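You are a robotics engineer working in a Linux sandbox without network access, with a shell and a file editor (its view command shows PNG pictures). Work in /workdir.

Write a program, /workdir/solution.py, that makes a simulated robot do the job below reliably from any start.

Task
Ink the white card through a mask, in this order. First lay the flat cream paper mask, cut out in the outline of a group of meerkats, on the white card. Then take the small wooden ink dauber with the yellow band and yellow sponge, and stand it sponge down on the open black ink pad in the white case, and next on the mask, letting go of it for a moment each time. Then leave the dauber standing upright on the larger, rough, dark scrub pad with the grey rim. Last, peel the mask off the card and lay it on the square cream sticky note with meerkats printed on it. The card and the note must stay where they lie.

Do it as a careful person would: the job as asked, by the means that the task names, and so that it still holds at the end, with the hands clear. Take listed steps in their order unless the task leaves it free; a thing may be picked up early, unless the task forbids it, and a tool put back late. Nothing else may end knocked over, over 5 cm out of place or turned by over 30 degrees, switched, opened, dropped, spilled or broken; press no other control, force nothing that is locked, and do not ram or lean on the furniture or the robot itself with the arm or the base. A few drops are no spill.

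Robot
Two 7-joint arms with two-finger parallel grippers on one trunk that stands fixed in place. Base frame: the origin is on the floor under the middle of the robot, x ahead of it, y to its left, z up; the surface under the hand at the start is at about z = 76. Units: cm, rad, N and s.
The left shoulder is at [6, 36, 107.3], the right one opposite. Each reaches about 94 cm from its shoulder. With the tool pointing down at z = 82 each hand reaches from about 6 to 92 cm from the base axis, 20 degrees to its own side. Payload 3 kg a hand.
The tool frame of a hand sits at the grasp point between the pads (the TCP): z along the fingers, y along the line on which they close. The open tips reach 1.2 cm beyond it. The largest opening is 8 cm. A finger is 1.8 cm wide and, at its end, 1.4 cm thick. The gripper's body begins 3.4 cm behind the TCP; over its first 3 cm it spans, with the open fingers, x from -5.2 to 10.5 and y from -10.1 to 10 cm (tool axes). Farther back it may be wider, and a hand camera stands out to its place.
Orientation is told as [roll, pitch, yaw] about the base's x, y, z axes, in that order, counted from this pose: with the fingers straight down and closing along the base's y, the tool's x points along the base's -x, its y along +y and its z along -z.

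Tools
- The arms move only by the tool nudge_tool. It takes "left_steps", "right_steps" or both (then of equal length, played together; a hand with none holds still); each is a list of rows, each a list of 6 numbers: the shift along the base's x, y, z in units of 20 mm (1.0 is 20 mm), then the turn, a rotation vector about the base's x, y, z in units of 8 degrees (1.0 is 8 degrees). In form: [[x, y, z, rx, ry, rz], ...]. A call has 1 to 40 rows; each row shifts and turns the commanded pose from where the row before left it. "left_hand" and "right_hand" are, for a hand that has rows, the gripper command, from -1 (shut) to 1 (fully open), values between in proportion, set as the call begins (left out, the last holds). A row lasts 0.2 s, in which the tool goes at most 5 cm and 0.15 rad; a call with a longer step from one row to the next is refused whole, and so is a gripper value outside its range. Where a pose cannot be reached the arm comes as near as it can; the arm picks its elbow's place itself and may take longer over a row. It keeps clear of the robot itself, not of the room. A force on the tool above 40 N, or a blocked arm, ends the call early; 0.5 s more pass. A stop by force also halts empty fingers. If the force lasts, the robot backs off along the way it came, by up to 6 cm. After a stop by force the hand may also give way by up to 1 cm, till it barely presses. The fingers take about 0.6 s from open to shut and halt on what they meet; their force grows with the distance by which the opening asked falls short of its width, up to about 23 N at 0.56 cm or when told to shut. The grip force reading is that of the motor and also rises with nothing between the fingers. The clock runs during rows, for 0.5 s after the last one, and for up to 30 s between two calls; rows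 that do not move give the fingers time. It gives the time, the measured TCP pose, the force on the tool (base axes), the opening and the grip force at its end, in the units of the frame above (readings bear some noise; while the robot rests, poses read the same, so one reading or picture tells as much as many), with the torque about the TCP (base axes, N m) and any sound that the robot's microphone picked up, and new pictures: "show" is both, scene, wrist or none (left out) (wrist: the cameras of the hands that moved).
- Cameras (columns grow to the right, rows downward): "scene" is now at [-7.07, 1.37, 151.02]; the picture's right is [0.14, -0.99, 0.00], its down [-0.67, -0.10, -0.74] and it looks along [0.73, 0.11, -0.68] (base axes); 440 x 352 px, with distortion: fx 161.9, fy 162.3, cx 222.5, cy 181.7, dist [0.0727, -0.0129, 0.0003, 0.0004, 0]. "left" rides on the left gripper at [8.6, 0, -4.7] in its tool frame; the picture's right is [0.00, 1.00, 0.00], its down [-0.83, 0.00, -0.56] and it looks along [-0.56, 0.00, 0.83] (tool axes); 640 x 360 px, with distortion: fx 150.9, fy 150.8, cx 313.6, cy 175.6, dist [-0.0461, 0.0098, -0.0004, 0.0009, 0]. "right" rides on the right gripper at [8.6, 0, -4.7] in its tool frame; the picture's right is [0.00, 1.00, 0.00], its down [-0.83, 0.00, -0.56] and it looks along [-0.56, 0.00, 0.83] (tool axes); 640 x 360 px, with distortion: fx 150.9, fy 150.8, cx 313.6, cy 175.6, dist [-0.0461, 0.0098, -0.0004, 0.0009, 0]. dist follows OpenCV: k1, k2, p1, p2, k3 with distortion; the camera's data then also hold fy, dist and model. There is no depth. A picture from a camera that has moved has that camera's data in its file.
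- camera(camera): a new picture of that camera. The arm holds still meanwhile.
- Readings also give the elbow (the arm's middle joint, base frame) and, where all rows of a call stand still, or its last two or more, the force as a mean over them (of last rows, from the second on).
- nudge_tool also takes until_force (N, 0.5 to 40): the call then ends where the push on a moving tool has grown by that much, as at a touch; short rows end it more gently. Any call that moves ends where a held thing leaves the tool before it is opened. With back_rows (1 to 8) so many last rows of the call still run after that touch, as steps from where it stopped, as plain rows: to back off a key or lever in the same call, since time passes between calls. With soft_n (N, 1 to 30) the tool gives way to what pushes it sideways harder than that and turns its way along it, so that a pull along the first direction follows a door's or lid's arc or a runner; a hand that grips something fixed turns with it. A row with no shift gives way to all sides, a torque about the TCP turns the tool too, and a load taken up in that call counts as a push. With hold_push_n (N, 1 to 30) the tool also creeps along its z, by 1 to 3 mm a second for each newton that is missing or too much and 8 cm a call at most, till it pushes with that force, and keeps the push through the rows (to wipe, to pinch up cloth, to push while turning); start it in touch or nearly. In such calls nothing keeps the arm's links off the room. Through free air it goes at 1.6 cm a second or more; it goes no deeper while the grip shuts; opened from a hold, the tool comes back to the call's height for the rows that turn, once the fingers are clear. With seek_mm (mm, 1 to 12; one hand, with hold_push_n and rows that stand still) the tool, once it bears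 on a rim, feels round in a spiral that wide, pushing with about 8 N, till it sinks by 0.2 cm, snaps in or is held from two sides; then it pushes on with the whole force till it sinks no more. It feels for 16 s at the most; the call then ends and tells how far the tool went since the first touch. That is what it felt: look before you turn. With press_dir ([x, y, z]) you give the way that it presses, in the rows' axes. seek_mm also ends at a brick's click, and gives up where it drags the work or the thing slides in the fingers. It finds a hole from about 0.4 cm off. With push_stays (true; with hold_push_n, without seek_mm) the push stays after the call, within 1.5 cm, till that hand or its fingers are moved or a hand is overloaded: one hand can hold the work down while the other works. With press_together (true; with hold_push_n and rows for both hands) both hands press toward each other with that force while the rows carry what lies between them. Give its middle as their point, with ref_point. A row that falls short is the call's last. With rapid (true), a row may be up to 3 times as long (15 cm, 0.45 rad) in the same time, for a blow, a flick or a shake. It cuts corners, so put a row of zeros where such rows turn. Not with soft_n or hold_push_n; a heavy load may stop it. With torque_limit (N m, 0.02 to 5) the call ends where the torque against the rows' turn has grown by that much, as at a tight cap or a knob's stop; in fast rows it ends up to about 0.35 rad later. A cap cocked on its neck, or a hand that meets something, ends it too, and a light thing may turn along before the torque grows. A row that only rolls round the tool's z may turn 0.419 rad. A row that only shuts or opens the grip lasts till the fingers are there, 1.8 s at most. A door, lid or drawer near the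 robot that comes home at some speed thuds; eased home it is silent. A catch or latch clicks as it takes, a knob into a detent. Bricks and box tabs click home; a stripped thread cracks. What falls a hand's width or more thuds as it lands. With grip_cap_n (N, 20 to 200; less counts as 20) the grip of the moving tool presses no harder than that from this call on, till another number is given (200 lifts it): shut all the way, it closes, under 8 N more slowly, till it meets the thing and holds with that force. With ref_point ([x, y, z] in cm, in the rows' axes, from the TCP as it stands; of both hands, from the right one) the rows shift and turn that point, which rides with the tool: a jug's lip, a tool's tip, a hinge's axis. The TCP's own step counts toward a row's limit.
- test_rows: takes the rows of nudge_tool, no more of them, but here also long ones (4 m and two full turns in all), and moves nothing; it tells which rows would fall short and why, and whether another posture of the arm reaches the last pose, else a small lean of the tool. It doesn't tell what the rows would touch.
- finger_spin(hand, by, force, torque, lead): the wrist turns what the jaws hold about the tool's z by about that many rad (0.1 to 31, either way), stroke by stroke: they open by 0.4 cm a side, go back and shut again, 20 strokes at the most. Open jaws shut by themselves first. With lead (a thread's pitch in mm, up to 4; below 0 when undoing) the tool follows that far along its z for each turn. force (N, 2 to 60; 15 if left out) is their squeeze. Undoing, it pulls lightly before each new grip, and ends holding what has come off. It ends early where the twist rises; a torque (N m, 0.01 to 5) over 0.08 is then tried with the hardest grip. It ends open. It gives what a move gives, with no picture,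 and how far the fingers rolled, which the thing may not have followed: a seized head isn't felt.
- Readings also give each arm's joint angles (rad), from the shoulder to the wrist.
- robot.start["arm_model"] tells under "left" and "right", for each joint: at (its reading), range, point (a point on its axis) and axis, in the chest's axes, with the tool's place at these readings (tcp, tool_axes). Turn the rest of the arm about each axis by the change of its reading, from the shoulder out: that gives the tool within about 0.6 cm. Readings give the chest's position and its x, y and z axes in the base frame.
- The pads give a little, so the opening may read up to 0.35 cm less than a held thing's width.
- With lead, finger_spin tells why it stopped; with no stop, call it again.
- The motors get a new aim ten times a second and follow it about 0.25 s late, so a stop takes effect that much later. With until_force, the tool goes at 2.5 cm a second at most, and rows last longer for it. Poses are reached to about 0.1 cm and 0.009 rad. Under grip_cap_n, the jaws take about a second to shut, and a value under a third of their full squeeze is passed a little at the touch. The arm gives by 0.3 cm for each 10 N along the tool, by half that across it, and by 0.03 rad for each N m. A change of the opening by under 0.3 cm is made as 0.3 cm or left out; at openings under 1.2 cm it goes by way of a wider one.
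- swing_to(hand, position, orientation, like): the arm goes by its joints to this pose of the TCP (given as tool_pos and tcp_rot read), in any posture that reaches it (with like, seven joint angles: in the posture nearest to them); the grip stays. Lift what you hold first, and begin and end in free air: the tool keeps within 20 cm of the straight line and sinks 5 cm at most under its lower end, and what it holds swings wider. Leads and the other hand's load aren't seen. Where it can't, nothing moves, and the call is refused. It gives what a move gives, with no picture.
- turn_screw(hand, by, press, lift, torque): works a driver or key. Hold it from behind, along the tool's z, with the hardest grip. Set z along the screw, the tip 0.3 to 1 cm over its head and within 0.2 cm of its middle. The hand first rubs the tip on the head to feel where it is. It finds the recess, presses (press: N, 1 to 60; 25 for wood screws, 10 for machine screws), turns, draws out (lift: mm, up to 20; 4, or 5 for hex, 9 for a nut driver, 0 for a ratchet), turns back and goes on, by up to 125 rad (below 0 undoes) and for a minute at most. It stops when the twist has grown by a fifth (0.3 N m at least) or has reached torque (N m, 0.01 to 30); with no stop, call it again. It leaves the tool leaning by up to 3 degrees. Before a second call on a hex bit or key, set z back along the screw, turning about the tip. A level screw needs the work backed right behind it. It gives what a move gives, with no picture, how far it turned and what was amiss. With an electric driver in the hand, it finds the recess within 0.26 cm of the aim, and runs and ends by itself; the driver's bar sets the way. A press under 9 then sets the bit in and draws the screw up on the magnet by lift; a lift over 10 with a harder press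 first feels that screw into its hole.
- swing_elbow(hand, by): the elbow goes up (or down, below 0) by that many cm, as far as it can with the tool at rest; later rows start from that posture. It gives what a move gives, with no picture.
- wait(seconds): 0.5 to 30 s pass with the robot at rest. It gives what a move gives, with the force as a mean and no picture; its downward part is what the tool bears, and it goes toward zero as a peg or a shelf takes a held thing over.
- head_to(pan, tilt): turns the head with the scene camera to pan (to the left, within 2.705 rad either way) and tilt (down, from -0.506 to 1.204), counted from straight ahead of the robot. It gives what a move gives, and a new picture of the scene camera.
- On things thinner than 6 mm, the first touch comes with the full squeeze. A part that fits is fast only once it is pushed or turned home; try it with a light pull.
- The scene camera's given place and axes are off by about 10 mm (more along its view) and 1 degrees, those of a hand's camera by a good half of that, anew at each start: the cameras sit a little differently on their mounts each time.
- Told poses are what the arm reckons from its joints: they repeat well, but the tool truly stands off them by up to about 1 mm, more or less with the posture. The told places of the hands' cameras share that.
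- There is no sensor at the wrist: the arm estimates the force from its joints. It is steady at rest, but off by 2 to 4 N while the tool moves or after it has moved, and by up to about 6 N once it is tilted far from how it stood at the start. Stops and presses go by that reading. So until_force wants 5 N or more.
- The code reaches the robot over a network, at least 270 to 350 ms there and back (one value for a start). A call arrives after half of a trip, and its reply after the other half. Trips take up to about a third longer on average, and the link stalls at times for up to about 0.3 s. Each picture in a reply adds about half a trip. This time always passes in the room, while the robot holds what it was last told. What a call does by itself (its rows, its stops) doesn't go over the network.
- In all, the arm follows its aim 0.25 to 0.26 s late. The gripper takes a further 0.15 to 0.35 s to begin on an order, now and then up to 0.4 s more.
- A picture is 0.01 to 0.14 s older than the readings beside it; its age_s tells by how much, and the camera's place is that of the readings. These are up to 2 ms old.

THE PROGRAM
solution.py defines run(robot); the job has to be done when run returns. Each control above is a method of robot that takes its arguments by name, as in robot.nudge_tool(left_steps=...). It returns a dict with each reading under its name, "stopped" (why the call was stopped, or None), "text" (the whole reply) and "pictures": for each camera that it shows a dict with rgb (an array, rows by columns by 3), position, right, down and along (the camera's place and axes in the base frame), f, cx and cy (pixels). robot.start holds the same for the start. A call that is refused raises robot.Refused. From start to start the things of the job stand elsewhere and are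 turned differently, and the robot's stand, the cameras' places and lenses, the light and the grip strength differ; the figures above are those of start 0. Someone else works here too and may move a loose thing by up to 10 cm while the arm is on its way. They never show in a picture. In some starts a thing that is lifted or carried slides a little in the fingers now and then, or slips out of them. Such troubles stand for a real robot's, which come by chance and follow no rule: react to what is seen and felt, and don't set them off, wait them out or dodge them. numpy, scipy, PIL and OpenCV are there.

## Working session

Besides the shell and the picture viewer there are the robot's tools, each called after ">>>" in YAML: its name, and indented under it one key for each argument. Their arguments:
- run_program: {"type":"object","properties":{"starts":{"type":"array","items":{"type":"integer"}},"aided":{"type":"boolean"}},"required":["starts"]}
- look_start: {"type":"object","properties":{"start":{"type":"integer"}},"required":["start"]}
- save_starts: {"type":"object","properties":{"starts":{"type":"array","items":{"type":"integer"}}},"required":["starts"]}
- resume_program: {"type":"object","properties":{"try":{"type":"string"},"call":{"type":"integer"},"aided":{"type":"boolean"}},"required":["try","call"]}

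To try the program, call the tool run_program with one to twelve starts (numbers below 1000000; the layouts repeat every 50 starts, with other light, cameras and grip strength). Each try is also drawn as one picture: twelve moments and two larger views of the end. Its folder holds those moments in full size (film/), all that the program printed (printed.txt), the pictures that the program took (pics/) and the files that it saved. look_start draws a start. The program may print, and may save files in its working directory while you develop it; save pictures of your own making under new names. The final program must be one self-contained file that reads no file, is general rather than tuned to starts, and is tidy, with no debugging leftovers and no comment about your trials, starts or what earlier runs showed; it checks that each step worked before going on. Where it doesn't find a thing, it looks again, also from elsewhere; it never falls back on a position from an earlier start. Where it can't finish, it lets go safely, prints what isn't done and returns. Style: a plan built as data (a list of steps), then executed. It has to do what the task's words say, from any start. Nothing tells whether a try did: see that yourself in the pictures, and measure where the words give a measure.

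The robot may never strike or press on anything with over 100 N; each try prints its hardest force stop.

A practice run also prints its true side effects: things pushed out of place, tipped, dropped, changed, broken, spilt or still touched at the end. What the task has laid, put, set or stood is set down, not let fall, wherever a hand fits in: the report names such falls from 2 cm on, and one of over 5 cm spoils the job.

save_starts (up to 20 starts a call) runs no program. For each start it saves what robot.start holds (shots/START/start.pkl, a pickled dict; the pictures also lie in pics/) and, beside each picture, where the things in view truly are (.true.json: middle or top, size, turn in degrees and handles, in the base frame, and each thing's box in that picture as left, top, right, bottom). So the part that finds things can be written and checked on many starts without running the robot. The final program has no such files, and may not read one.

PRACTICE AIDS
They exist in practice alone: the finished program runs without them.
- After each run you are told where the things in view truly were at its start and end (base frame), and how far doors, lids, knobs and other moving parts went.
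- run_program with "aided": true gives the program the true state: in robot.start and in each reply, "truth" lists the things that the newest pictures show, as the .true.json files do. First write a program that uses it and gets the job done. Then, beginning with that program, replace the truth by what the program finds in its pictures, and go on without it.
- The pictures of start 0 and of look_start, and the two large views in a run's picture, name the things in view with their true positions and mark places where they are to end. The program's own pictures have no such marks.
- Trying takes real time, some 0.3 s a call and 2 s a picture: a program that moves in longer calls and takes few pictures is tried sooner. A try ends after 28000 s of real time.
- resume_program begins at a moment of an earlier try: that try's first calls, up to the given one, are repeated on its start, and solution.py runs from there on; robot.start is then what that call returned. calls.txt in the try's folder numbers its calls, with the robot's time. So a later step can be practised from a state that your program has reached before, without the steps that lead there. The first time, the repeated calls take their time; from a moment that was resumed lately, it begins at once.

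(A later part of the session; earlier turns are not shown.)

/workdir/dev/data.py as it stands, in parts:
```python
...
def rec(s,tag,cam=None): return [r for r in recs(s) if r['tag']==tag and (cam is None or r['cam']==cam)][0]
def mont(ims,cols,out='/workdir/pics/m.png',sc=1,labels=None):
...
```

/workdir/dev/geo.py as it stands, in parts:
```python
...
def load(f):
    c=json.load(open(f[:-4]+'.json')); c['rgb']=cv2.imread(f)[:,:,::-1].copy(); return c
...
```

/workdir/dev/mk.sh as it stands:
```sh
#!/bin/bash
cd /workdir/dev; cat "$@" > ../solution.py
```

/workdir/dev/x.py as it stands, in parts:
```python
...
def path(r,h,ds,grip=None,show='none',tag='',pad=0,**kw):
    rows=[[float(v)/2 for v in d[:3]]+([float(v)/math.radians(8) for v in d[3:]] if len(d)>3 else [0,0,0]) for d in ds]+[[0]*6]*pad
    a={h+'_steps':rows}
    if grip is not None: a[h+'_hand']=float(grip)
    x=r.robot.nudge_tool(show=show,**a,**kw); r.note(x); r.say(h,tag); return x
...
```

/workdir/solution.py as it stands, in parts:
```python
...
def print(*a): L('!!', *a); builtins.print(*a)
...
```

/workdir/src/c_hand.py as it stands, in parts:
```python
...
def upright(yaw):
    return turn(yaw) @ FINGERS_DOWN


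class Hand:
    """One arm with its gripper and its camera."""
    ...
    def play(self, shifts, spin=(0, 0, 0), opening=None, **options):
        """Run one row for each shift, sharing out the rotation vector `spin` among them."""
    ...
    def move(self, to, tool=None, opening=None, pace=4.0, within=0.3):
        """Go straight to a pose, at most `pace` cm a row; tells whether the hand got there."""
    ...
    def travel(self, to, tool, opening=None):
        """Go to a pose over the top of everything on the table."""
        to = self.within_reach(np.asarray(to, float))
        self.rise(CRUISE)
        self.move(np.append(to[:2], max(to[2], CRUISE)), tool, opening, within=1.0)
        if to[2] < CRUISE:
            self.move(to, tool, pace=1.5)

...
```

```bash
cd /workdir; cat src/mk.sh; ls runs | tail -5; ls dev; sed -n 1,200p runs/027_start3/log.txt | cut -c1-190 | sed -n 60,150p
```

```text
#!/bin/bash
cd /workdir/src; cat a_head.py b_vision.py c_hand.py d_job.py "$@" > ../solution.py; python3 -c "import ast;ast.parse(open('/workdir/solution.py').read())"
025_start5
025_start6
025_start9
026_start3
027_start3
c1.py
data.py
e1.py
e10.py
e11.py
e12.py
e13.py
e14.py
e15.py
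e16.py
e17.py
e18.py
e2.py
e3.py
e4.py
e5.py
e6.py
e7.py
e8.py
e9.py
f1.py
f2.py
f3.py
geo.py
last.sh
lg.sh
lib.py
mk.sh
mont.py
t1.py
t2.py
t3.py
t4.py
t5.py
t5r.py
t6.py
t7.py
t8.py
v0.py
vt.py
x.py
#43 spot mask [41.34,-0.06,76.00] -0.2 s0.97 T[41.4,0.0,76.0][4
  .44 t79 r6 [42.05,-0.57,79.98] [-0.004,0.000,1.567] F[1,2,3] w4.70 g0  
  .45 t80 r1 [42.08,-0.59,79.97] [0.003,0.000,1.560] F[2,0,2] w4.70 g0  
#45 hover [41.33,-0.07,76.00] -0.2 s0.97 reach 2.18 T[41.4,0.0,76.0][40.0,3.4,76.0,40.0,-3.4,76.0,43.4,-1.2,76.4,43.4,-0.1,76.3]76.4
  .46 t82 r3 [43.39,-0.61,78.44] [-0.003,0.002,1.569] F[0,1,2] w1.41 g0  
  .47 t83 r4 [43.38,-0.60,78.44] [-0.003,0.002,1.569] F[1,2,2] w1.41 g0  
  .48 t85 r4 [43.49,-0.54,77.36] [0.005,0.001,1.569] F[0,-0,3] w1.41 g0  
  .49 t86 r2 [43.31,-0.53,77.46] [-0.005,0.000,1.562] F[1,-0,3] w1.41 g0  
  .50 t87 r2 [43.44,-0.67,77.32] [0.005,0.002,1.569] F[2,0,3] w1.41 g0  
!! lay the mask on the card: the right hand does not reach [43.4 -0.6 77.4]
  .51 t89 r4 [43.44,-0.67,77.34] [0.004,0.002,1.569] F[2,0,3] w5.00 g0  
  .52 t91 r5 [43.41,-0.71,84.47] [0.003,-0.002,1.569] F[0,1,1] w5.00 g0  
  .53 t93 r4 [55.92,8.71,87.92] [0.007,0.002,1.571] F[0,1,0] w5.00 g0  
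  .54 t94 r1 [55.87,8.69,87.90] [0.002,-0.002,1.571] F[1,1,1] w5.00 g0  
#54 spot white card [55.81,5.49,76.33] -0.0 s0.65 T[55.9,5.6,76.3][5
  .55 t97 r4 [41.34,3.04,87.48] [0.002,-0.002,1.571] F[2,1,1] w5.00 g0  
  .56 t98 r1 [41.33,2.92,87.46] [0.002,0.000,1.571] F[2,1,1] w5.00 g0  
#56 spot mask [41.33,-0.08,76.00] -0.2 s0.97 T[41.4,0.0,76.0][4
  .57 t101 r6 [42.02,-0.47,80.04] [-0.005,-0.002,1.571] F[2,2,2] w4.70 g0  
  .58 t102 r1 [42.03,-0.47,80.07] [-0.007,-0.002,1.571] F[2,2,2] w4.70 g0  
#58 hover [41.32,-0.06,76.00] -0.2 s0.97 reach 2.16 T[41.4,0.0,76.0][40.0,3.4,76.0,40.0,-3.4,76.0,43.4,-1.2,76.4,43.4,-0.1,76.3]76.4
  .59 t104 r3 [43.38,-0.63,78.41] [0.003,0.000,1.562] F[-0,1,2] w1.41 g0  
  .60 t105 r4 [43.37,-0.62,78.38] [0.002,0.000,1.562] F[-0,2,2] w1.41 g0  
  .61 t107 r4 [43.44,-0.58,77.38] [0.004,0.000,1.571] F[1,1,2] w1.41 g0  
  .62 t109 r4 [43.43,-0.59,77.37] [0.004,0.000,1.571] F[1,1,2] w0.81 g0  
  .63 t110 r4 [43.43,-0.59,77.38] [0.004,0.000,1.571] F[1,1,2] w0.59 g0  
  .64 t112 r4 [43.42,-0.59,77.38] [0.004,0.000,1.571] F[1,1,2] w0.07 g25  
  .65 t118 r24 [39.98,-0.57,83.11] [0.002,0.000,1.571] F[2,1,1] w0.07 g25  
  .66 t119 r1 [39.97,-0.57,83.08] [0.004,0.000,1.571] F[2,1,1] w0.07 g25  
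#66 took [39.97,-0.57,83.08] w0.07 T[38.9,-0.1,80.2][37.8,3.4,79.4,37.8,-3.4,79.4,40.0,-1.2,82.0,40.0,-0.1,82.0]82.1
  .67 t120 r2 [39.96,-0.63,84.46] [0.004,0.000,1.569] F[1,1,1] w0.07 g26  
  .68 t122 r5 [55.84,8.59,87.77] [0.000,0.004,1.573] F[-1,1,2] w0.07 g25  
  .69 t123 r1 [55.74,8.52,87.85] [-0.005,0.004,1.571] F[0,1,2] w0.07 g25  
#69 spot white card [55.81,5.49,76.33] -1.0 s0.57 T[55.9,5.6,76.3][5
  .70 t125 r2 [56.79,5.02,84.52] [0.003,-0.005,1.553] F[0,1,3] w0.07 g25  
  .71 t126 r2 [56.82,4.96,81.59] [0.002,0.005,1.553] F[1,1,2] w0.07 g25  
  .72 t128 r4 [56.70,4.97,80.14] [0.002,0.005,1.553] F[1,1,2] w0.07 g25  
  .73 t131 r12 [57.81,5.01,77.92] [0.002,0.005,1.553] F[1,0,2] w0.07 g24  
  .74 t133 r4 [57.80,5.01,77.93] [0.002,0.005,1.553] F[1,0,2] w0.33 g0  
  .75 t135 r4 [57.80,5.01,77.93] [0.002,0.005,1.553] F[1,0,2] w1.04 g0  
  .76 t137 r4 [57.80,5.01,77.94] [0.002,0.005,1.553] F[1,0,2] w2.04 g0  
  .77 t139 r5 [57.85,4.93,79.99] [0.002,0.004,1.553] F[-0,1,1] w2.04 g0  
  .78 t140 r4 [57.84,4.98,84.47] [0.002,0.004,1.553] F[2,1,-1] w2.04 g0  
  .79 t141 r2 [55.83,8.48,87.85] [-0.007,0.004,1.574] F[1,0,2] w2.04 g0  
  .80 t142 r1 [55.79,8.47,87.83] [-0.005,0.002,1.575] F[2,1,2] w2.04 g0  
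#80 spot mask [56.03,5.51,76.33] -0.7 s0.95 T[56.0,5.5,76.4][5
    T[56.0,5.5,76.4][54.7,8.9,76.4,54.7,2.2,76.4,57.8,4.3,77.0,57.8,5.4,77.0]77.1 T[55.9,5.6,76.3][50.9,12.0,76.3,50.9,-0.7,76.3,61.0,-0.7,76.3,61.0,12.0,76.3]76.3 T[34.3,-23.3,78.5] tilt 0
== 80 stand the dauber on the ink pad
  .81 t146 r13 [37.89,-22.05,99.96] [0.004,-0.007,-0.007] F[1,1,2] w2.04 g0  
  .82 t148 r1 [37.92,-22.02,99.95] [0.002,-0.005,-0.004] F[1,1,2] w2.04 g0  
#82 spot ink pad none T[69.3,-16.2,77.7]
  .83 t151 r7 [62.07,-15.99,100.09] [0.002,0.005,-0.003] F[-1,2,2] w2.04 g0  
  .84 t152 r1 [62.04,-15.98,100.07] [0.002,0.000,-0.003] F[-0,2,2] w2.04 g0  
#84 spot ink pad [69.50,-16.20,78.60] 6.0 s0.72 T[69.3,-16.2,77.7]
  .85 t157 r13 [69.46,-13.25,90.02] [-0.004,0.003,1.581] F[1,-1,2] w2.04 g0  
  .86 t158 r1 [69.45,-13.22,90.05] [-0.005,0.004,1.578] F[-0,-1,2] w2.04 g0  
#86 spot ink pad [69.70,-16.18,78.60] 6.0 s0.78 T[69.3,-16.2,77.7]
  .87 t162 r10 [34.32,-23.26,84.59] [0.000,0.000,1.567] F[1,0,2] w2.04 g0  
  .88 t164 r1 [34.25,-23.27,84.58] [0.000,0.000,1.567] F[1,0,3] w2.04 g0  
#88 spot dauber [34.26,-23.34,76.00] 0.0 s0.94 T[34.3,-23.3,78.5] tilt 0
  .89 t165 r2 [34.25,-23.35,83.01] [0.000,0.002,1.576] F[1,1,2] w5.03 g0  
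  .90 t167 r5 [34.29,-23.44,80.00] [0.002,0.002,1.576] F[1,2,2] w5.03 g0  
  .91 t170 r4 [34.28,-23.45,80.00] [0.002,0.002,1.576] F[1,2,1] w2.63 g0  
  .92 t172 r4 [34.28,-23.45,79.99] [0.002,0.002,1.576] F[1,2,2] w1.81 g25  
  .93 t173 r4 [34.26,-23.37,84.49] [0.002,0.002,1.576] F[2,0,2] w1.81 g25  
  .94 t176 r10 [63.86,-14.84,89.14] [0.002,-0.003,1.569] F[0,-0,2] w0.00 g18 STOP stopped in row 9 (right hand): the held thing left the tool; the commanded pose is now the measured one 
!! stand the dauber on the ink pad: the right hand was stopped: stopped in row 9 (right hand): the held thing left the tool; the commanded pose is now the measured one
  .95 t178 r4 [63.83,-14.87,89.14] [-0.002,-0.003,1.569] F[0,-0,2] w5.03 g0  
  .96 t179 r2 [69.73,-13.21,90.15] [0.002,-0.004,1.569] F[-1,-0,1] w5.03 g0  
  .97 t180 r1 [69.72,-13.21,90.13] [-0.002,-0.003,1.569] F[-1,-0,1] w5.03 g0  
#97 spot ink pad [69.70,-16.18,78.60] 6.0 s0.79 T[69.3,-16.2,77.7]
  .98 t184 r10 [34.29,-23.26,84.53] [0.004,0.005,1.571] F[1,1,2] w5.03 g0  
  .99 t186 r1 [34.15,-23.26,84.53] [0.004,0.005,1.571] F[1,2,2] w5.03 g0  
#99 spot dauber none T[59.8,-13.1,77.3] tilt 92
  .100 t188 r2 [36.33,-25.30,86.00] [0.004,0.004,1.571] F[-0,1,0] w5.03 g0  
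  .101 t188 r1 [36.30,-25.43,86.01] [0.003,-0.003,1.571] F[1,2,1] w5.03 g0  
#101 spot dauber none T[59.8,-13.1,77.3] tilt 92
  .102 t190 r2 [31.29,-22.33,86.94] [-0.002,0.003,1.567] F[2,1,0] w5.03 g0  
  .103 t191 r1 [31.31,-22.30,86.96] [0.000,0.004,1.569] F[2,1,0] w5.03 g0  
#103 spot dauber none T[59.8,-13.1,77.3] tilt 92
  .104 t195 r13 [37.93,-22.02,99.98] [-0.003,-0.004,-0.002] F[-1,1,1] w5.03 g0  
  .105 t196 r1 [37.92,-22.02,99.94] [-0.002,-0.003,0.002] F[-1,1,1] w5.03 g0  
#105 spot dauber [55.81,-14.35,76.00] 0.0 s0.72 T[59.8,-13.1,77.3] tilt 92
  .106 t199 r13 [55.85,-14.39,84.44] [0.002,-0.002,1.574] F[1,1,2] w5.03 g0  
  .107 t200 r1 [55.83,-14.37,84.46] [-0.002,-0.001,1.571] F[1,1,2] w5.03 g0  
#107 spot dauber none T[59.8,-13.1,77.3] tilt 92
  .108 t202 r2 [57.85,-16.33,86.05] [0.000,0.002,1.571] F[-0,0,1] w5.03 g0  
  .109 t203 r1 [57.85,-16.33,86.05] [0.000,0.006,1.571] F[-0,1,1] w5.03 g0  
#109 spot dauber none T[59.8,-13.1,77.3] tilt 92
  .110 t205 r2 [52.80,-13.39,86.94] [0.000,-0.004,1.567] F[2,1,1] w5.03 g0  
  .111 t206 r1 [52.81,-13.35,86.95] [0.002,-0.004,1.569] F[1,0,2] w5.03 g0  
```

```bash
cd /workdir; ls runs/027_start3 runs/027_start3/film; cat layouts.txt | head -45 | cut -c1-220; cat dev/data.py dev/vt.py dev/mont.py
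```

```text
runs/027_start3:
calls.txt
film
film.png
log.txt
pics
printed.txt
rec.pkl
solution.py

runs/027_start3/film:
00_0s.png
01_24s.png
02_53s.png
03_82s.png
04_104s.png
05_133s.png
06_172s.png
07_217s.png
08_272s.png
09_358s.png
10_448s.png
11_544s.png
0 L [59.36, 10.16, 108.76] R [53.77, -34.5, 100.87] [0.145, 0.744] [-0.01, -0.01, 107.28]
    flat meerkat mask [51.4, -10.0, 76.0]   [[50.0, -6.6, 76.0], [50.0, -13.4, 76.0], [53.9, -11.2, 76.0], [54.1, -10.1, 76.0]] 76.0
    white stamped card [65.9, -4.5, 76.3]   [[60.8, 1.9, 76.3], [60.8, -10.8, 76.3], [71.0, -10.8, 76.3], [71.0, 1.9, 76.3]] 76.3
    stamped sticky note [63.8, -19.3, 76.5]   [[60.0, -15.5, 76.3], [60.0, -23.1, 76.3], [67.6, -23.1, 76.8], [67.5, -15.5, 76.8]] 76.8
    yellow ink dauber [63.8, -45.7, 78.5] -142.0 [2.1, 2.1, 5.0]  
    black ink pad [79.3, -26.2, 77.7] -84.0 [9.1, 10.4, 1.8]  
    stamp scrub pad [36.5, 32.1, 76.7] 49.0 [15.0, 10.5, 1.4]  
    grid paper pad [71.7, -12.1, 76.1] -90.0 [43.2, 27.9, 0.3]  
1 L [55.41, 28.88, 98.89] R [50.2, -16.21, 106.52] [0.147, 0.763] [0.01, 0.0, 107.32]
    flat meerkat mask [46.4, 5.0, 76.0]   [[45.0, 8.4, 76.0], [45.0, 1.6, 76.0], [48.9, 3.8, 76.0], [49.1, 4.9, 76.0]] 76.0
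    white stamped card [60.9, 10.6, 76.3]   [[55.8, 16.9, 76.3], [55.8, 4.2, 76.3], [66.0, 4.2, 76.3], [66.0, 16.9, 76.3]] 76.3
    stamped sticky note [58.8, -4.3, 76.5]   [[55.0, -0.5, 76.3], [55.0, -8.1, 76.3], [62.6, -8.0, 76.8], [62.5, -0.4, 76.8]] 76.8
    yellow ink dauber [41.3, -25.2, 78.5] 128.0 [2.1, 2.1, 5.0]  
    black ink pad [74.3, -11.2, 77.7] -84.0 [9.1, 10.4, 1.8]  
    stamp scrub pad [50.7, 33.7, 76.7] 175.0 [15.0, 10.5, 1.4]  
    grid paper pad [66.7, 2.9, 76.1] -90.0 [43.2, 27.9, 0.3]  
2 L [64.83, 21.78, 103.53] R [56.3, -33.33, 104.57] [0.166, 0.984] [-0.01, 0.01, 107.31]
    flat meerkat mask [56.4, -5.0, 76.0]   [[55.0, -1.6, 76.0], [55.0, -8.4, 76.0], [58.9, -6.2, 76.0], [59.1, -5.1, 76.0]] 76.0
    white stamped card [70.9, 0.6, 76.3]   [[65.8, 6.9, 76.3], [65.8, -5.8, 76.3], [76.0, -5.8, 76.3], [76.0, 6.9, 76.3]] 76.3
    stamped sticky note [68.8, -14.3, 76.5]   [[65.0, -10.5, 76.3], [65.0, -18.1, 76.3], [72.6, -18.0, 76.8], [72.5, -10.4, 76.8]] 76.8
    yellow ink dauber [59.1, -16.9, 78.5] -63.0 [2.1, 2.1, 5.0]  
    black ink pad [84.3, -21.2, 77.7] -84.0 [9.1, 10.4, 1.8]  
    stamp scrub pad [44.5, 29.2, 76.7] 24.0 [15.0, 10.5, 1.4]  
    grid paper pad MISSING
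3 L [56.16, 20.26, 108.61] R [50.38, -20.01, 102.44] [0.056, 1.044] [0.01, -0.01, 107.3]
    flat meerkat mask [41.4, 0.0, 76.0]   [[40.0, 3.4, 76.0], [40.0, -3.4, 76.0], [43.9, -1.2, 76.0], [44.1, -0.1, 76.0]] 76.0
    white stamped card [55.9, 5.6, 76.3]   [[50.8, 11.9, 76.3], [50.8, -0.8, 76.3], [61.0, -0.8, 76.3], [61.0, 11.9, 76.3]] 76.3
    stamped sticky note [53.8, -9.3, 76.5]   [[50.0, -5.5, 76.3], [50.0, -13.1, 76.3], [57.6, -13.0, 76.8], [57.5, -5.4, 76.8]] 76.8
    yellow ink dauber [34.3, -23.3, 78.5] 70.0 [2.1, 2.1, 5.0]  
    black ink pad [69.3, -16.2, 77.7] -84.0 [9.1, 10.4, 1.8]  
    stamp scrub pad [30.8, 41.6, 76.7] -180.0 [15.0, 10.5, 1.4]  
    grid paper pad [61.7, -2.1, 76.1] -90.0 [43.2, 27.9, 0.3]  
4 L [53.95, 18.02, 99.72] R [48.05, -34.14, 101.66] [0.157, 0.915] [-0.0, 0.01, 107.28]
    flat meerkat mask [41.4, -5.0, 76.0]   [[40.0, -1.6, 76.0], [40.0, -8.4, 76.0], [43.9, -6.2, 76.0], [44.1, -5.1, 76.0]] 76.0
    white stamped card [55.9, 0.6, 76.3]   [[50.8, 6.9, 76.3], [50.8, -5.8, 76.3], [61.0, -5.8, 76.3], [61.0, 6.9, 76.3]] 76.3
    stamped sticky note [53.8, -14.3, 76.5]   [[50.0, -10.5, 76.3], [50.0, -18.1, 76.3], [57.6, -18.0, 76.8], [57.5, -10.4, 76.8]] 76.8
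    yellow ink dauber [39.5, -25.3, 78.5] 15.0 [2.1, 2.1, 5.0]  
    black ink pad [69.3, -21.2, 77.7] -84.0 [9.1, 10.4, 1.8]  
    stamp scrub pad [28.7, 15.5, 76.7] 157.0 [15.0, 10.5, 1.4]  
    grid paper pad [61.7, -7.1, 76.1] -90.0 [43.2, 27.9, 0.3]  
5 L [61.0, 24.33, 101.64] R [55.57, -25.74, 108.34] [-0.059, 0.689] [0.0, -0.0, 107.29]
    flat meerkat mask [46.4, -5.0, 76.0]   [[45.0, -1.6, 76.0], [45.0, -8.4, 76.0], [48.9, -6.2, 76.0], [49.1, -5.1, 76.0]] 76.0
    white stamped card [60.9, 0.6, 76.3]   [[55.8, 6.9, 76.3], [55.8, -5.8, 76.3], [66.0, -5.8, 76.3], [66.0, 6.9, 76.3]] 76.3
    stamped sticky note [58.8, -14.3, 76.5]   [[55.0, -10.5, 76.3], [55.0, -18.1, 76.3], [62.6, -18.0, 76.8], [62.5, -10.4, 76.8]] 76.8
    yellow ink dauber [50.5, -23.4, 78.5] 106.0 [2.1, 2.1, 5.0]  
import pickle,glob,numpy as np,cv2
STARTS=[2,5,22,27,33,26,14,38,9,13,6,0]
def recs(s): return pickle.load(open(f'/workdir/runs/025_start{s}/rec.pkl','rb'))
def rec(s,tag,cam=None): return [r for r in recs(s) if r['tag']==tag and (cam is None or r['cam']==cam)][0]
def mont(ims,cols,out='/workdir/pics/m.png',sc=1,labels=None):
    ims=[np.clip(i,0,255).astype(np.uint8) for i in ims]
    ims=[cv2.cvtColor(i,cv2.COLOR_GRAY2RGB) if i.ndim==2 else i for i in ims]
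    if sc!=1: ims=[cv2.resize(i,None,fx=sc,fy=sc,interpolation=cv2.INTER_CUBIC if sc>1 else cv2.INTER_AREA) for i in ims]
    H=max(i.shape[0] for i in ims);W=max(i.shape[1] for i in ims)
    M=np.zeros(((len(ims)+cols-1)//cols*H,cols*W,3),np.uint8)
    for k,i in enumerate(ims):
        i=np.ascontiguousarray(i)
        if labels: cv2.putText(i,str(labels[k]),(3,13),0,0.45,(255,0,255),1)
        M[k//cols*H:k//cols*H+i.shape[0],k%cols*W:k%cols*W+i.shape[1]]=i
    cv2.imwrite(out,M[:,:,::-1])
import sys,time; from data import *
exec(open('/workdir/src/a_head.py').read()+open('/workdir/src/b_vision.py').read())
np.set_printoptions(precision=2,suppress=True,linewidth=170)
N=dict(mask='flat meerkat mask',card='white stamped card',note='stamped sticky note',daub='yellow ink dauber',ink='black ink pad',scrub='stamp scrub pad')
def rot(r): return Rotation.from_euler('xyz',r).as_matrix()@FINGERS_DOWN
def mk(r,m=None): return View(r['pic'],np.array(r['pos']),rot(r['rot']),r['w'],m)
def mounts(s,cam): return [(r['tag'],find_mount(mk(r))) for r in recs(s) if r['cam']==cam]
def mount(s,cam): return np.median([m for t,m in mounts(s,cam) if m is not None],0)
def tru(s,k): return np.array(recs(s)[-1]['truth'][N[k]]['centre'])
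import sys,cv2,numpy as np
# mont.py out cols scale [crop=x0,y0,x1,y1] files...
out,cols,sc=sys.argv[1],int(sys.argv[2]),float(sys.argv[3]); fs=sys.argv[4:]
crop=None
if fs[0].startswith('crop='): crop=[int(v) for v in fs[0][5:].split(',')]; fs=fs[1:]
ims=[]
for f in fs:
    im=cv2.imread(f)
    if crop: im=im[crop[1]:crop[3],crop[0]:crop[2]]
    im=cv2.resize(im,None,fx=sc,fy=sc,interpolation=cv2.INTER_CUBIC if sc>1 else cv2.INTER_AREA)
    cv2.putText(im,'/'.join(f.split('/')[-3::2])[-34:],(4,14),0,0.45,(255,0,255),1); ims.append(im)
H=max(i.shape[0] for i in ims);W=max(i.shape[1] for i in ims)
rows=(len(ims)+cols-1)//cols
M=np.zeros((rows*H,cols*W,3),np.uint8)
for k,i in enumerate(ims): M[k//cols*H:k//cols*H+i.shape[0],k%cols*W:k%cols*W+i.shape[1]]=i
cv2.imwrite(out,M)
```

```bash
cd /workdir; cat runs/027_start3/printed.txt | head -30; sed -n 90,97p runs/027_start3/calls.txt | cut -c1-250; cat > dev/rr.py <<'E'
import sys; sys.path.insert(0,'/workdir/dev')
from data import *
import glob
def RR(run): return pickle.load(open(glob.glob(f'/workdir/runs/{run}*/rec.pkl')[0],'rb'))
if __name__=='__main__':
    run=sys.argv[1]; ns=[int(x) for x in sys.argv[2].split(',')]; sc=float(sys.argv[3]) if len(sys.argv)>3 else 1
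    crop=[int(x) for x in sys.argv[4].split(',')] if len(sys.argv)>4 else [0,0,640,360]
    R={r['n']:r for r in RR(run)}
    mont([R[n]['pic']['rgb'][crop[1]:crop[3],crop[0]:crop[2]] for n in ns],min(len(ns),max(1,int(1300/((crop[2]-crop[0])*sc)))),sc=sc,labels=ns)
E
python3 dev/rr.py 027 88,97,105,107
```

```text
lay the mask on the card: the right hand does not reach [43.4 -0.5 77.4]
lay the mask on the card: the right hand does not reach [43.4 -0.6 77.4]
stand the dauber on the ink pad: the right hand was stopped: stopped in row 9 (right hand): the held thing left the tool; the commanded pose is now the measured one
stand the dauber on the ink pad: the dauber is not to be seen
stand the dauber on the ink pad: the dauber is not to be seen
stand the dauber on the ink pad: the dauber is not to be seen
Not done: stand the dauber on the ink pad; stand the dauber on the mask; leave the dauber on the scrub pad; lay the mask on the sticky note
90 167.2 s nudge_tool
91 169.5 s nudge_tool
92 171.5 s nudge_tool
93 173.2 s nudge_tool
94 175.8 s nudge_tool
95 178.0 s nudge_tool
96 179.2 s nudge_tool
97 180.2 s nudge_tool
```

View /workdir/pics/m.png

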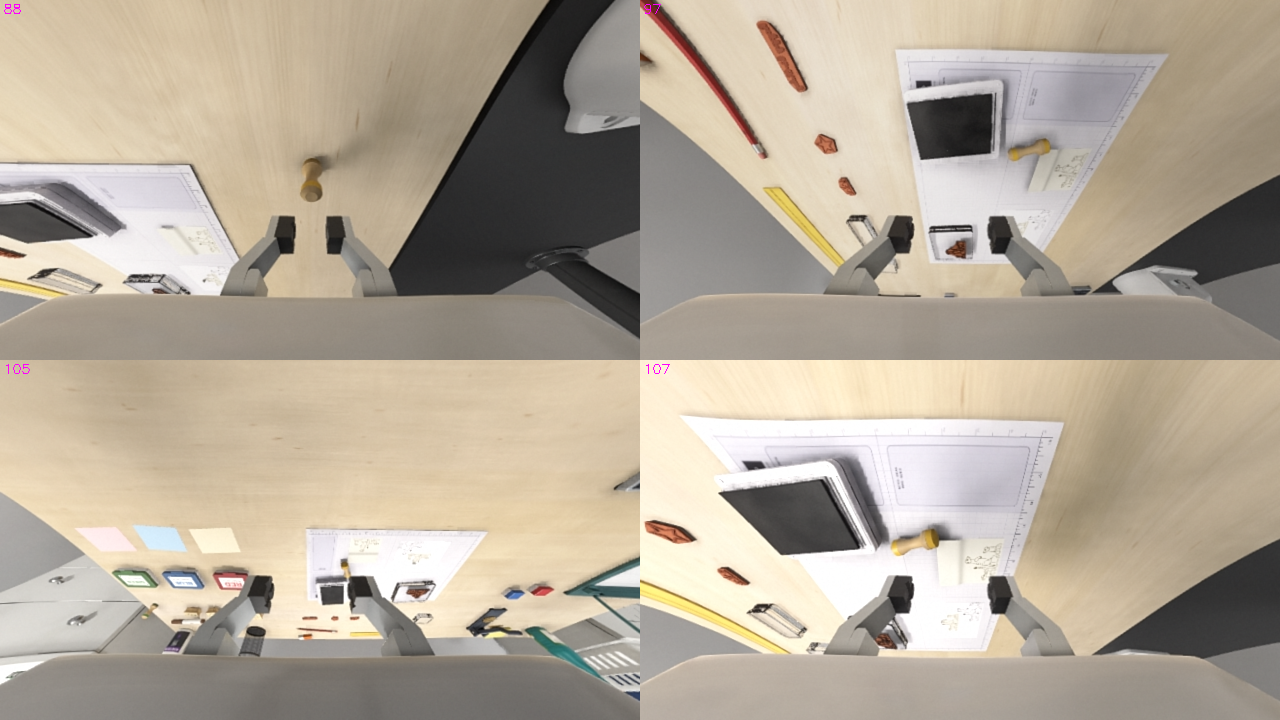

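```bash
cd /workdir; python3 - <<'E'
import pickle,glob
f=sorted(glob.glob('shots/*/start.pkl'))[0]
s=pickle.load(open(f,'rb'))
for j in s['arm_model']['right'] if isinstance(s['arm_model']['right'],list) else s['arm_model']['right'].items(): print(j)
E
cat > dev/g1.py <<'E'

def run(robot):
    h=Hand(robot,'right')
    def P(*a): print(*a)
    h.travel((42,-25,95),upright(0))
    h.travel((42,-25,95),upright(-math.pi/2),1.9)
    P('yaw-90',h.reply['right_joint angles'])
    # camera on +y side; fingers swing towards +y  (rotation about +x)
    for deg in (-15,-20,-25,-30,50,60,70,75,80,85,90):
        tool=Rotation.from_euler('x',deg,degrees=True).as_matrix()@upright(-math.pi/2)
        x,y=(36,-22)
        ok=h.move(np.array([x,y,86.]),tool)
        err=np.degrees(Rotation.from_matrix(tool@h.tool.T).magnitude())
        h.move(np.array([x,y,82.5]),tool,pace=1)
        h.play([(0,0,-0.25)]*22,until_force=6)
        P(deg,ok,'err %.1f'%err,h.at-(0,0,76),h.reply['stopped'] and h.reply['stopped'][:60],h.reply['right_contact_force'],h.reply['right_moment'],h.reply['right_joint angles'],h.reply['right_elbow'])
        h.move(np.array([x,y,86.]),h.tool,pace=1)
E
cat src/a_head.py src/b_vision.py src/c_hand.py dev/g1.py > solution.py
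```

```text
('at', [0.02269, -0.12776, 0.00873, 2.3897, 0.0014, 0.88017, 0.03176])
('range', [[-2.86234, 2.86234], [-1.72788, 1.72788], [-2.86234, 2.86234], [0.10472, 3.03687], [-2.86234, 2.86234], [-0.57596, 3.12414], [-3.64774, 2.07694]])
('point', [[6.0, -36.0, 0.0], [6.0, -36.0, 0.0], [1.98, -36.09, 31.34], [10.16, -35.83, 32.39], [44.99, -34.76, 14.27], [44.99, -34.76, 14.27], [53.78, -34.49, 3.57]])
('axis', [[0.0, 0.0, 1.0], [-0.0227, 0.9997, 0.0], [-0.1273, -0.0029, 0.9919], [-0.0313, 0.9995, -0.0011], [0.7701, 0.0234, -0.6374], [-0.0305, 0.9995, -0.0001], [-0.0005, -0.0001, -1.0]])
('slides', [False, False, False, False, False, False, False])
('tcp', [53.77, -34.5, -6.43])
('tool_axes', [[-1.0, 0.0013, 0.0005], [0.0013, 1.0, -0.0001], [-0.0005, -0.0001, -1.0]])
```

>>> resume_program:
  try: "027_start3"
  call: 95
  aided: true

```text
start 3: the program ran to its end; ended at 290 s after 46 calls; force stops 1, the hardest at 40 N; side effects: yellow dauber tipped; picture: runs/028_start3/film.png
truly, at the start (base frame, cm): flat meerkat mask middle [41.4, 0.0, 76.0], its own corners [[40.0, 3.4, 76.0], [40.0, -3.4, 76.0], [43.9, -1.2, 76.0], [44.1, -0.1, 76.0]], 100% lying open; white stamped card middle [55.9, 5.6, 76.3], its own corners [[50.8, 11.9, 76.3], [50.8, -0.8, 76.3], [61.0, -0.8, 76.3], [61.0, 11.9, 76.3]], 100% lying open; yellow ink dauber middle [34.3, -23.3, 78.5], turned 70.0 degrees; black ink pad middle [69.3, -16.2, 77.7], turned -84.0 degrees; stamp scrub pad middle [30.8, 41.6, 76.7], turned -180.0 degrees; stamped sticky note middle [53.8, -9.3, 76.5], its own corners [[50.0, -5.5, 76.3], [50.0, -13.1, 76.3], [57.6, -13.0, 76.8], [57.5, -5.4, 76.8]], 100% lying open; ink pad lid middle [69.3, -16.2, 76.7], turned -84.0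 degrees; grid paper pad middle [61.7, -2.1, 76.1], turned -90.0 degrees; meerkat stamp middle [69.1, 9.4, 78.3], turned -87.0 degrees; large acrylic block middle [69.8, 8.9, 77.1], turned -86.0 degrees; cream card middle [51.5, -46.0, 76.0], its own corners [[47.5, -41.0, 76.0], [48.1, -51.4, 76.0], [55.5, -51.0, 76.0], [54.9, -40.6, 76.0]], 100% lying open; lid of the red ink pad middle [64.7, -45.0, 77.7], turned to -0.0 degrees (shut 0.0, open 170.0); red ink pad middle [65.0, -45.0, 76.7], turned -90.0 degrees; blue cap middle [71.0, 43.0, 77.6], turned -90.0 degrees; blue ink cube middle [71.0, 43.0, 76.8], turned -90.0 degrees; small acrylic block middle [87.0, 20.0, 76.8], turned -95.0 degrees
truly, at the end (base frame, cm): flat meerkat mask middle [56.0, 5.5, 76.4], its own corners [[54.7, 8.9, 76.4], [54.7, 2.2, 76.4], [57.8, 4.3, 77.0], [57.8, 5.4, 77.0]], 100% lying open; white stamped card middle [55.9, 5.6, 76.3], its own corners [[50.9, 12.0, 76.3], [50.9, -0.7, 76.3], [61.0, -0.7, 76.3], [61.0, 12.0, 76.3]], 100% lying open; yellow ink dauber middle [59.8, -13.1, 77.3], turned -70.0 degrees; black ink pad middle [69.3, -16.2, 77.7], turned -84.0 degrees; stamp scrub pad middle [30.8, 41.6, 76.7], turned -180.0 degrees; stamped sticky note middle [53.8, -9.3, 76.5], its own corners [[50.0, -5.5, 76.3], [50.0, -13.1, 76.3], [57.6, -13.0, 76.8], [57.5, -5.4, 76.8]], 100% lying open; cream card middle [51.5, -46.0, 76.0], its own corners [[47.5, -41.0, 76.0], [48.1, -51.4, 76.0], [55.5, -51.0, 76.0], [54.9, -40.6, 76.0]], 100% lying open; grid paper pad middle [61.7, -2.1, 76.1], turned -90.0 degrees; ink pad lid middle [69.3, -16.2, 76.7], turned -84.0 degrees; disc magnet middle [51.3, 63.6, 77.4], turned -90.0 degrees; disc magnet middle [54.0, 63.6,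 77.4], turned -90.0 degrees; lid of the red ink pad middle [64.7, -45.0, 77.7], turned to -0.0 degrees (shut 0.0, open 170.0); red ink pad middle [65.0, -45.0, 76.7], turned -90.0 degrees; blue cap middle [71.0, 43.0, 77.6], turned -90.0 degrees; red cap middle [69.0, 50.0, 77.6], turned -90.0 degrees; blue ink cube middle [71.0, 43.0, 76.8], turned -90.0 degrees
truly, parts that move: lid of the red ink pad turns from 0 (shut) to 170 (open) degrees: -0 at the start, -0 to -0 on the way, -0 at the end
yaw-90 [-0.223, -0.368, 0.557, 2.758, 0.297, 0.723, 1.649]
-15 True err 0.3 [ 35.96 -21.9    1.43] stopped in row 22 (right hand): the force on the tool passed [1.4, 1.4, 1.9] [0.0, 0.24, -0.02] [-1.408, -0.503, 2.208, 2.773, 0.726, 0.337, 1.677] [9.4, -15.7, 132.59]
-20 True err 0.3 [ 36.04 -21.95   1.47] stopped in row 22 (right hand): the force on the tool change [0.9, 0.8, 5.2] [0.07, 0.32, 0.01] [-1.26, -0.646, 2.121, 2.733, 0.789, 0.461, 1.676] [5.82, -12.49, 129.89]
-25 True err 0.1 [ 36.   -21.93   1.49] stopped in row 22 (right hand): the force on the tool change [0.9, 0.9, 3.1] [0.09, 0.4, -0.03] [-1.171, -0.759, 2.082, 2.7, 0.785, 0.56, 1.719] [3.0, -10.41, 127.41]
-30 True err 0.3 [ 35.95 -21.99   1.49] stopped in row 22 (right hand): the force on the tool change [-0.2, 2.1, 2.8] [-0.2, 0.02, -0.03] [-1.133, -0.833, 2.07, 2.667, 0.728, 0.639, 1.789] [1.48, -9.39, 125.69]
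50 True err 0.3 [ 35.97 -21.97   1.46] stopped in row 22 (right hand): the force on the tool change [-1.6, -4.1, 4.7] [0.1, 0.09, -0.12] [-0.595, 0.4, 0.682, 2.742, 1.508, 0.623, 0.133] [24.0, -41.88, 133.9]
60 True err 0.5 [ 35.99 -21.97   2.25] stopped in row 19 (right hand): the force on the tool change [-0.9, -3.2, 1.8] [0.01, 0.19, -0.21] [-0.656, 0.443, 0.62, 2.728, 1.431, 0.805, 0.093] [24.51, -44.2, 133.02]
70 True err 0.4 [ 35.99 -22.     3.34] stopped in row 14 (right hand): the force on the tool change [-1.4, -2.2, 2.5] [-0.17, 0.07, -0.41] [-0.71, 0.501, 0.569, 2.702, 1.335, 0.969, 0.079] [24.99, -46.5, 131.71]
75 True err 0.4 [ 36.04 -21.99   3.88] stopped in row 13 (right hand): the force on the tool change [-0.9, -2.4, 3.5] [-0.2, 0.23, -0.25] [-0.717, 0.534, 0.532, 2.681, 1.3, 1.054, 0.065] [25.5, -47.4, 130.9]
80 True err 0.2 [ 35.99 -21.95   4.34] stopped in row 11 (right hand): the force on the tool change [-1.1, -3.2, 3.1] [-0.2, 0.14, -0.19] [-0.723, 0.572, 0.501, 2.66, 1.265, 1.133, 0.056] [26.01, -48.41, 129.89]
85 True err 0.6 [ 35.98 -21.94   4.77] stopped in row 9 (right hand): the force on the tool changed [-0.9, -3.2, 4.0] [-0.34, 0.22, -0.23] [-0.73, 0.616, 0.473, 2.634, 1.232, 1.211, 0.04] [26.6, -49.42, 128.79]
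90 True err 0.2 [ 36.02 -22.02   5.18] stopped in row 7 (right hand): the force on the tool changed [-1.9, -4.6, 2.8] [-0.25, 0.26, -0.25] [-0.742, 0.667, 0.449, 2.608, 1.204, 1.286, 0.021] [27.09, -50.52, 127.49]
```

```bash
cd /workdir; sed -i 's/for deg in (.*):/for deg in (-35,-40,-45,-50,-60,-70):/; s/86\.\]/88.]/g; s/82\.5\]/{-35:80.5,-40:81,-45:82,-50:83,-60:85,-70:86.5}[deg]]/; s/\*22,until/*24,until/' dev/g1.py; cat src/a_head.py src/b_vision.py src/c_hand.py dev/g1.py > solution.py
```

```text
(no output)
```

>>> resume_program:
  try: "027_start3"
  call: 95

```text
start 3: the program ran to its end; ended at 240 s after 26 calls; force stops 0; side effects: yellow dauber tipped; picture: runs/029_start3/film.png
truly, at the start (base frame, cm): flat meerkat mask middle [41.4, 0.0, 76.0], its own corners [[40.0, 3.4, 76.0], [40.0, -3.4, 76.0], [43.9, -1.2, 76.0], [44.1, -0.1, 76.0]], 100% lying open; white stamped card middle [55.9, 5.6, 76.3], its own corners [[50.8, 11.9, 76.3], [50.8, -0.8, 76.3], [61.0, -0.8, 76.3], [61.0, 11.9, 76.3]], 100% lying open; yellow ink dauber middle [34.3, -23.3, 78.5], turned 70.0 degrees; black ink pad middle [69.3, -16.2, 77.7], turned -84.0 degrees; stamp scrub pad middle [30.8, 41.6, 76.7], turned -180.0 degrees; stamped sticky note middle [53.8, -9.3, 76.5], its own corners [[50.0, -5.5, 76.3], [50.0, -13.1, 76.3], [57.6, -13.0, 76.8], [57.5, -5.4, 76.8]], 100% lying open; ink pad lid middle [69.3, -16.2, 76.7], turned -84.0 degrees; grid paper pad middle [61.7, -2.1, 76.1], turned -90.0 degrees; meerkat stamp middle [69.1, 9.4, 78.3], turned -87.0 degrees; large acrylic block middle [69.8, 8.9, 77.1], turned -86.0 degrees; cream card middle [51.5, -46.0, 76.0], its own corners [[47.5, -41.0, 76.0], [48.1, -51.4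, 76.0], [55.5, -51.0, 76.0], [54.9, -40.6, 76.0]], 100% lying open; lid of the red ink pad middle [64.7, -45.0, 77.7], turned to -0.0 degrees (shut 0.0, open 170.0); red ink pad middle [65.0, -45.0, 76.7], turned -90.0 degrees; blue cap middle [71.0, 43.0, 77.6], turned -90.0 degrees; blue ink cube middle [71.0, 43.0, 76.8], turned -90.0 degrees; small acrylic block middle [87.0, 20.0, 76.8], turned -95.0 degrees
truly, at the end (base frame, cm): flat meerkat mask middle [56.0, 5.5, 76.4], its own corners [[54.7, 8.9, 76.4], [54.7, 2.2, 76.4], [57.8, 4.3, 77.0], [57.8, 5.4, 77.0]], 100% lying open; white stamped card middle [55.9, 5.6, 76.3], its own corners [[50.9, 12.0, 76.3], [50.9, -0.7, 76.3], [61.0, -0.7, 76.3], [61.0, 12.0, 76.3]], 100% lying open; yellow ink dauber middle [59.8, -13.1, 77.3], turned -70.0 degrees; black ink pad middle [69.3, -16.2, 77.7], turned -84.0 degrees; stamp scrub pad middle [30.8, 41.6, 76.7], turned -180.0 degrees; stamped sticky note middle [53.8, -9.3, 76.5], its own corners [[50.0, -5.5, 76.3], [50.0, -13.1, 76.3], [57.6, -13.0, 76.8], [57.5, -5.4, 76.8]], 100% lying open; cream card middle [51.5, -46.0, 76.0], its own corners [[47.5, -41.0, 76.0], [48.1, -51.4, 76.0], [55.5, -51.0, 76.0], [54.9, -40.6, 76.0]], 100% lying open; grid paper pad middle [61.7, -2.1, 76.1], turned -90.0 degrees; ink pad lid middle [69.3, -16.2, 76.7], turned -84.0 degrees; disc magnet middle [51.3, 63.6, 77.4], turned -90.0 degrees; disc magnet middle [54.0, 63.6, 77.4], turned -90.0 degrees; lid of the red ink pad middle [64.7, -45.0, 77.7], turned to -0.0 degrees (shut 0.0, open 170.0); blue cap middle [71.0, 43.0, 77.6], turned -90.0 degrees; red cap middle [69.0, 50.0, 77.6], turned -90.0 degrees; red ink pad middle [65.0, -45.0, 76.7], turned -90.0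 degrees; blue ink cube middle [71.0, 43.0, 76.8], turned -90.0 degrees
truly, parts that move: lid of the red ink pad turns from 0 (shut) to 170 (open) degrees: -0 at the start, -0 to -0 on the way, -0 at the end
yaw-90 [-0.223, -0.368, 0.557, 2.758, 0.297, 0.723, 1.649]
-35 True err 0.4 [ 35.98 -22.07   1.52] stopped in row 14 (right hand): the force on the tool change [-0.8, 1.5, 2.2] [0.01, 0.14, 0.04] [-1.084, -0.934, 2.058, 2.63, 0.73, 0.731, 1.805] [-0.51, -8.1, 123.0]
-40 True err 0.2 [ 36.09 -21.94   2.31] stopped in row 12 (right hand): the force on the tool change [-1.6, 2.3, 1.0] [-0.05, 0.06, 0.16] [-1.018, -1.037, 2.023, 2.595, 0.721, 0.841, 1.82] [-2.88, -7.39, 120.29]
-45 True err 0.3 [ 36.05 -21.94   3.34] stopped in row 13 (right hand): the force on the tool change [0.4, 1.0, 0.6] [-0.02, 0.21, 0.08] [-0.967, -1.14, 1.991, 2.553, 0.698, 0.967, 1.836] [-4.88, -6.89, 117.51]
-50 True err 0.1 [ 36.04 -21.87   4.14] stopped in row 13 (right hand): the force on the tool change [0.4, 1.9, 3.0] [0.06, 0.41, 0.02] [-0.946, -1.18, 1.983, 2.525, 0.635, 1.03, 1.868] [-5.72, -6.91, 116.32]
-60 True err 0.3 [ 35.99 -21.95   5.91] stopped in row 14 (right hand): the force on the tool change [-2.2, 3.6, 2.1] [-0.04, 0.19, 0.28] [-0.876, -1.374, 1.955, 2.454, 0.62, 1.222, 1.836] [-8.3, -6.78, 110.51]
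-70 True err 0.5 [ 35.95 -21.98   7.86] stopped in row 12 (right hand): the force on the tool change [-2.4, 0.7, 2.6] [0.33, 0.25, 0.33] [-0.876, -1.431, 1.957, 2.391, 0.485, 1.332, 1.873] [-8.48, -6.72, 108.61]
```

```bash
cd /workdir; python3 - <<'E'
import sys; sys.path.insert(0,'dev')
from rr import *
R=RR('027')
r=[r for r in R if r['n']==107][0]
print(r['truth']['dauber']); print([ (x['n']) for x in R])
r=[r for r in R if r['n']==88][0]
print(r['truth']['dauber'])
s=pickle.load(open(sorted(glob.glob('shots/*/start.pkl'))[0],'rb'))
print(s['arm_model']['left']['range'])
E
python3 dev/rr.py 027 107,109,111,97 4 220,110,380,220
```

```text
{'name': 'yellow ink dauber', 'centre': [59.8, -13.1, 77.3], 'size': [2.1, 2.1, 5.0], 'yaw': -70.0, 'tilt': 92, 'foot_top_z': [76.0, 78.6]}
[4, 7, 10, 12, 14, 16, 18, 20, 22, 24, 26, 32, 41, 43, 45, 54, 56, 58, 66, 69, 80, 82, 84, 86, 88, 97, 99, 101, 103, 105, 107, 109, 111, 113, 115, 117, 119, 121, 123, 125, 127, 129, 131, 133, 135, 137, 139, 141, 143, 145, 147, 149, 151, 153, 156, 158, 160, 162, 164, 166, 168, 170, 172, 174, 176, 178, 180, 182, 184, 186, 188, 190, 192, 194, 196, 198, 200, 202, 204, 206, 208, 210, 212, 214, 216, 218, 221, 223, 225, 227, 229, 231, 233, 235, 237, 239, 241, 243, 245, 247, 249, 251, 253, 255, 257, 259, 261, 263, 265, 267, 269, 271, 273, 275, 277, 279, 281, 283]
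{'name': 'yellow ink dauber', 'centre': [34.3, -23.3, 78.5], 'size': [2.1, 2.1, 5.0], 'yaw': 70.0, 'tilt': 0, 'foot_top_z': [76.0, 81.0]}
[[-2.86234, 2.86234], [-1.72788, 1.72788], [-2.86234, 2.86234], [0.10472, 3.03687], [-2.86234, 2.86234], [-0.57596, 3.12414], [-3.64774, 2.07694]]
```

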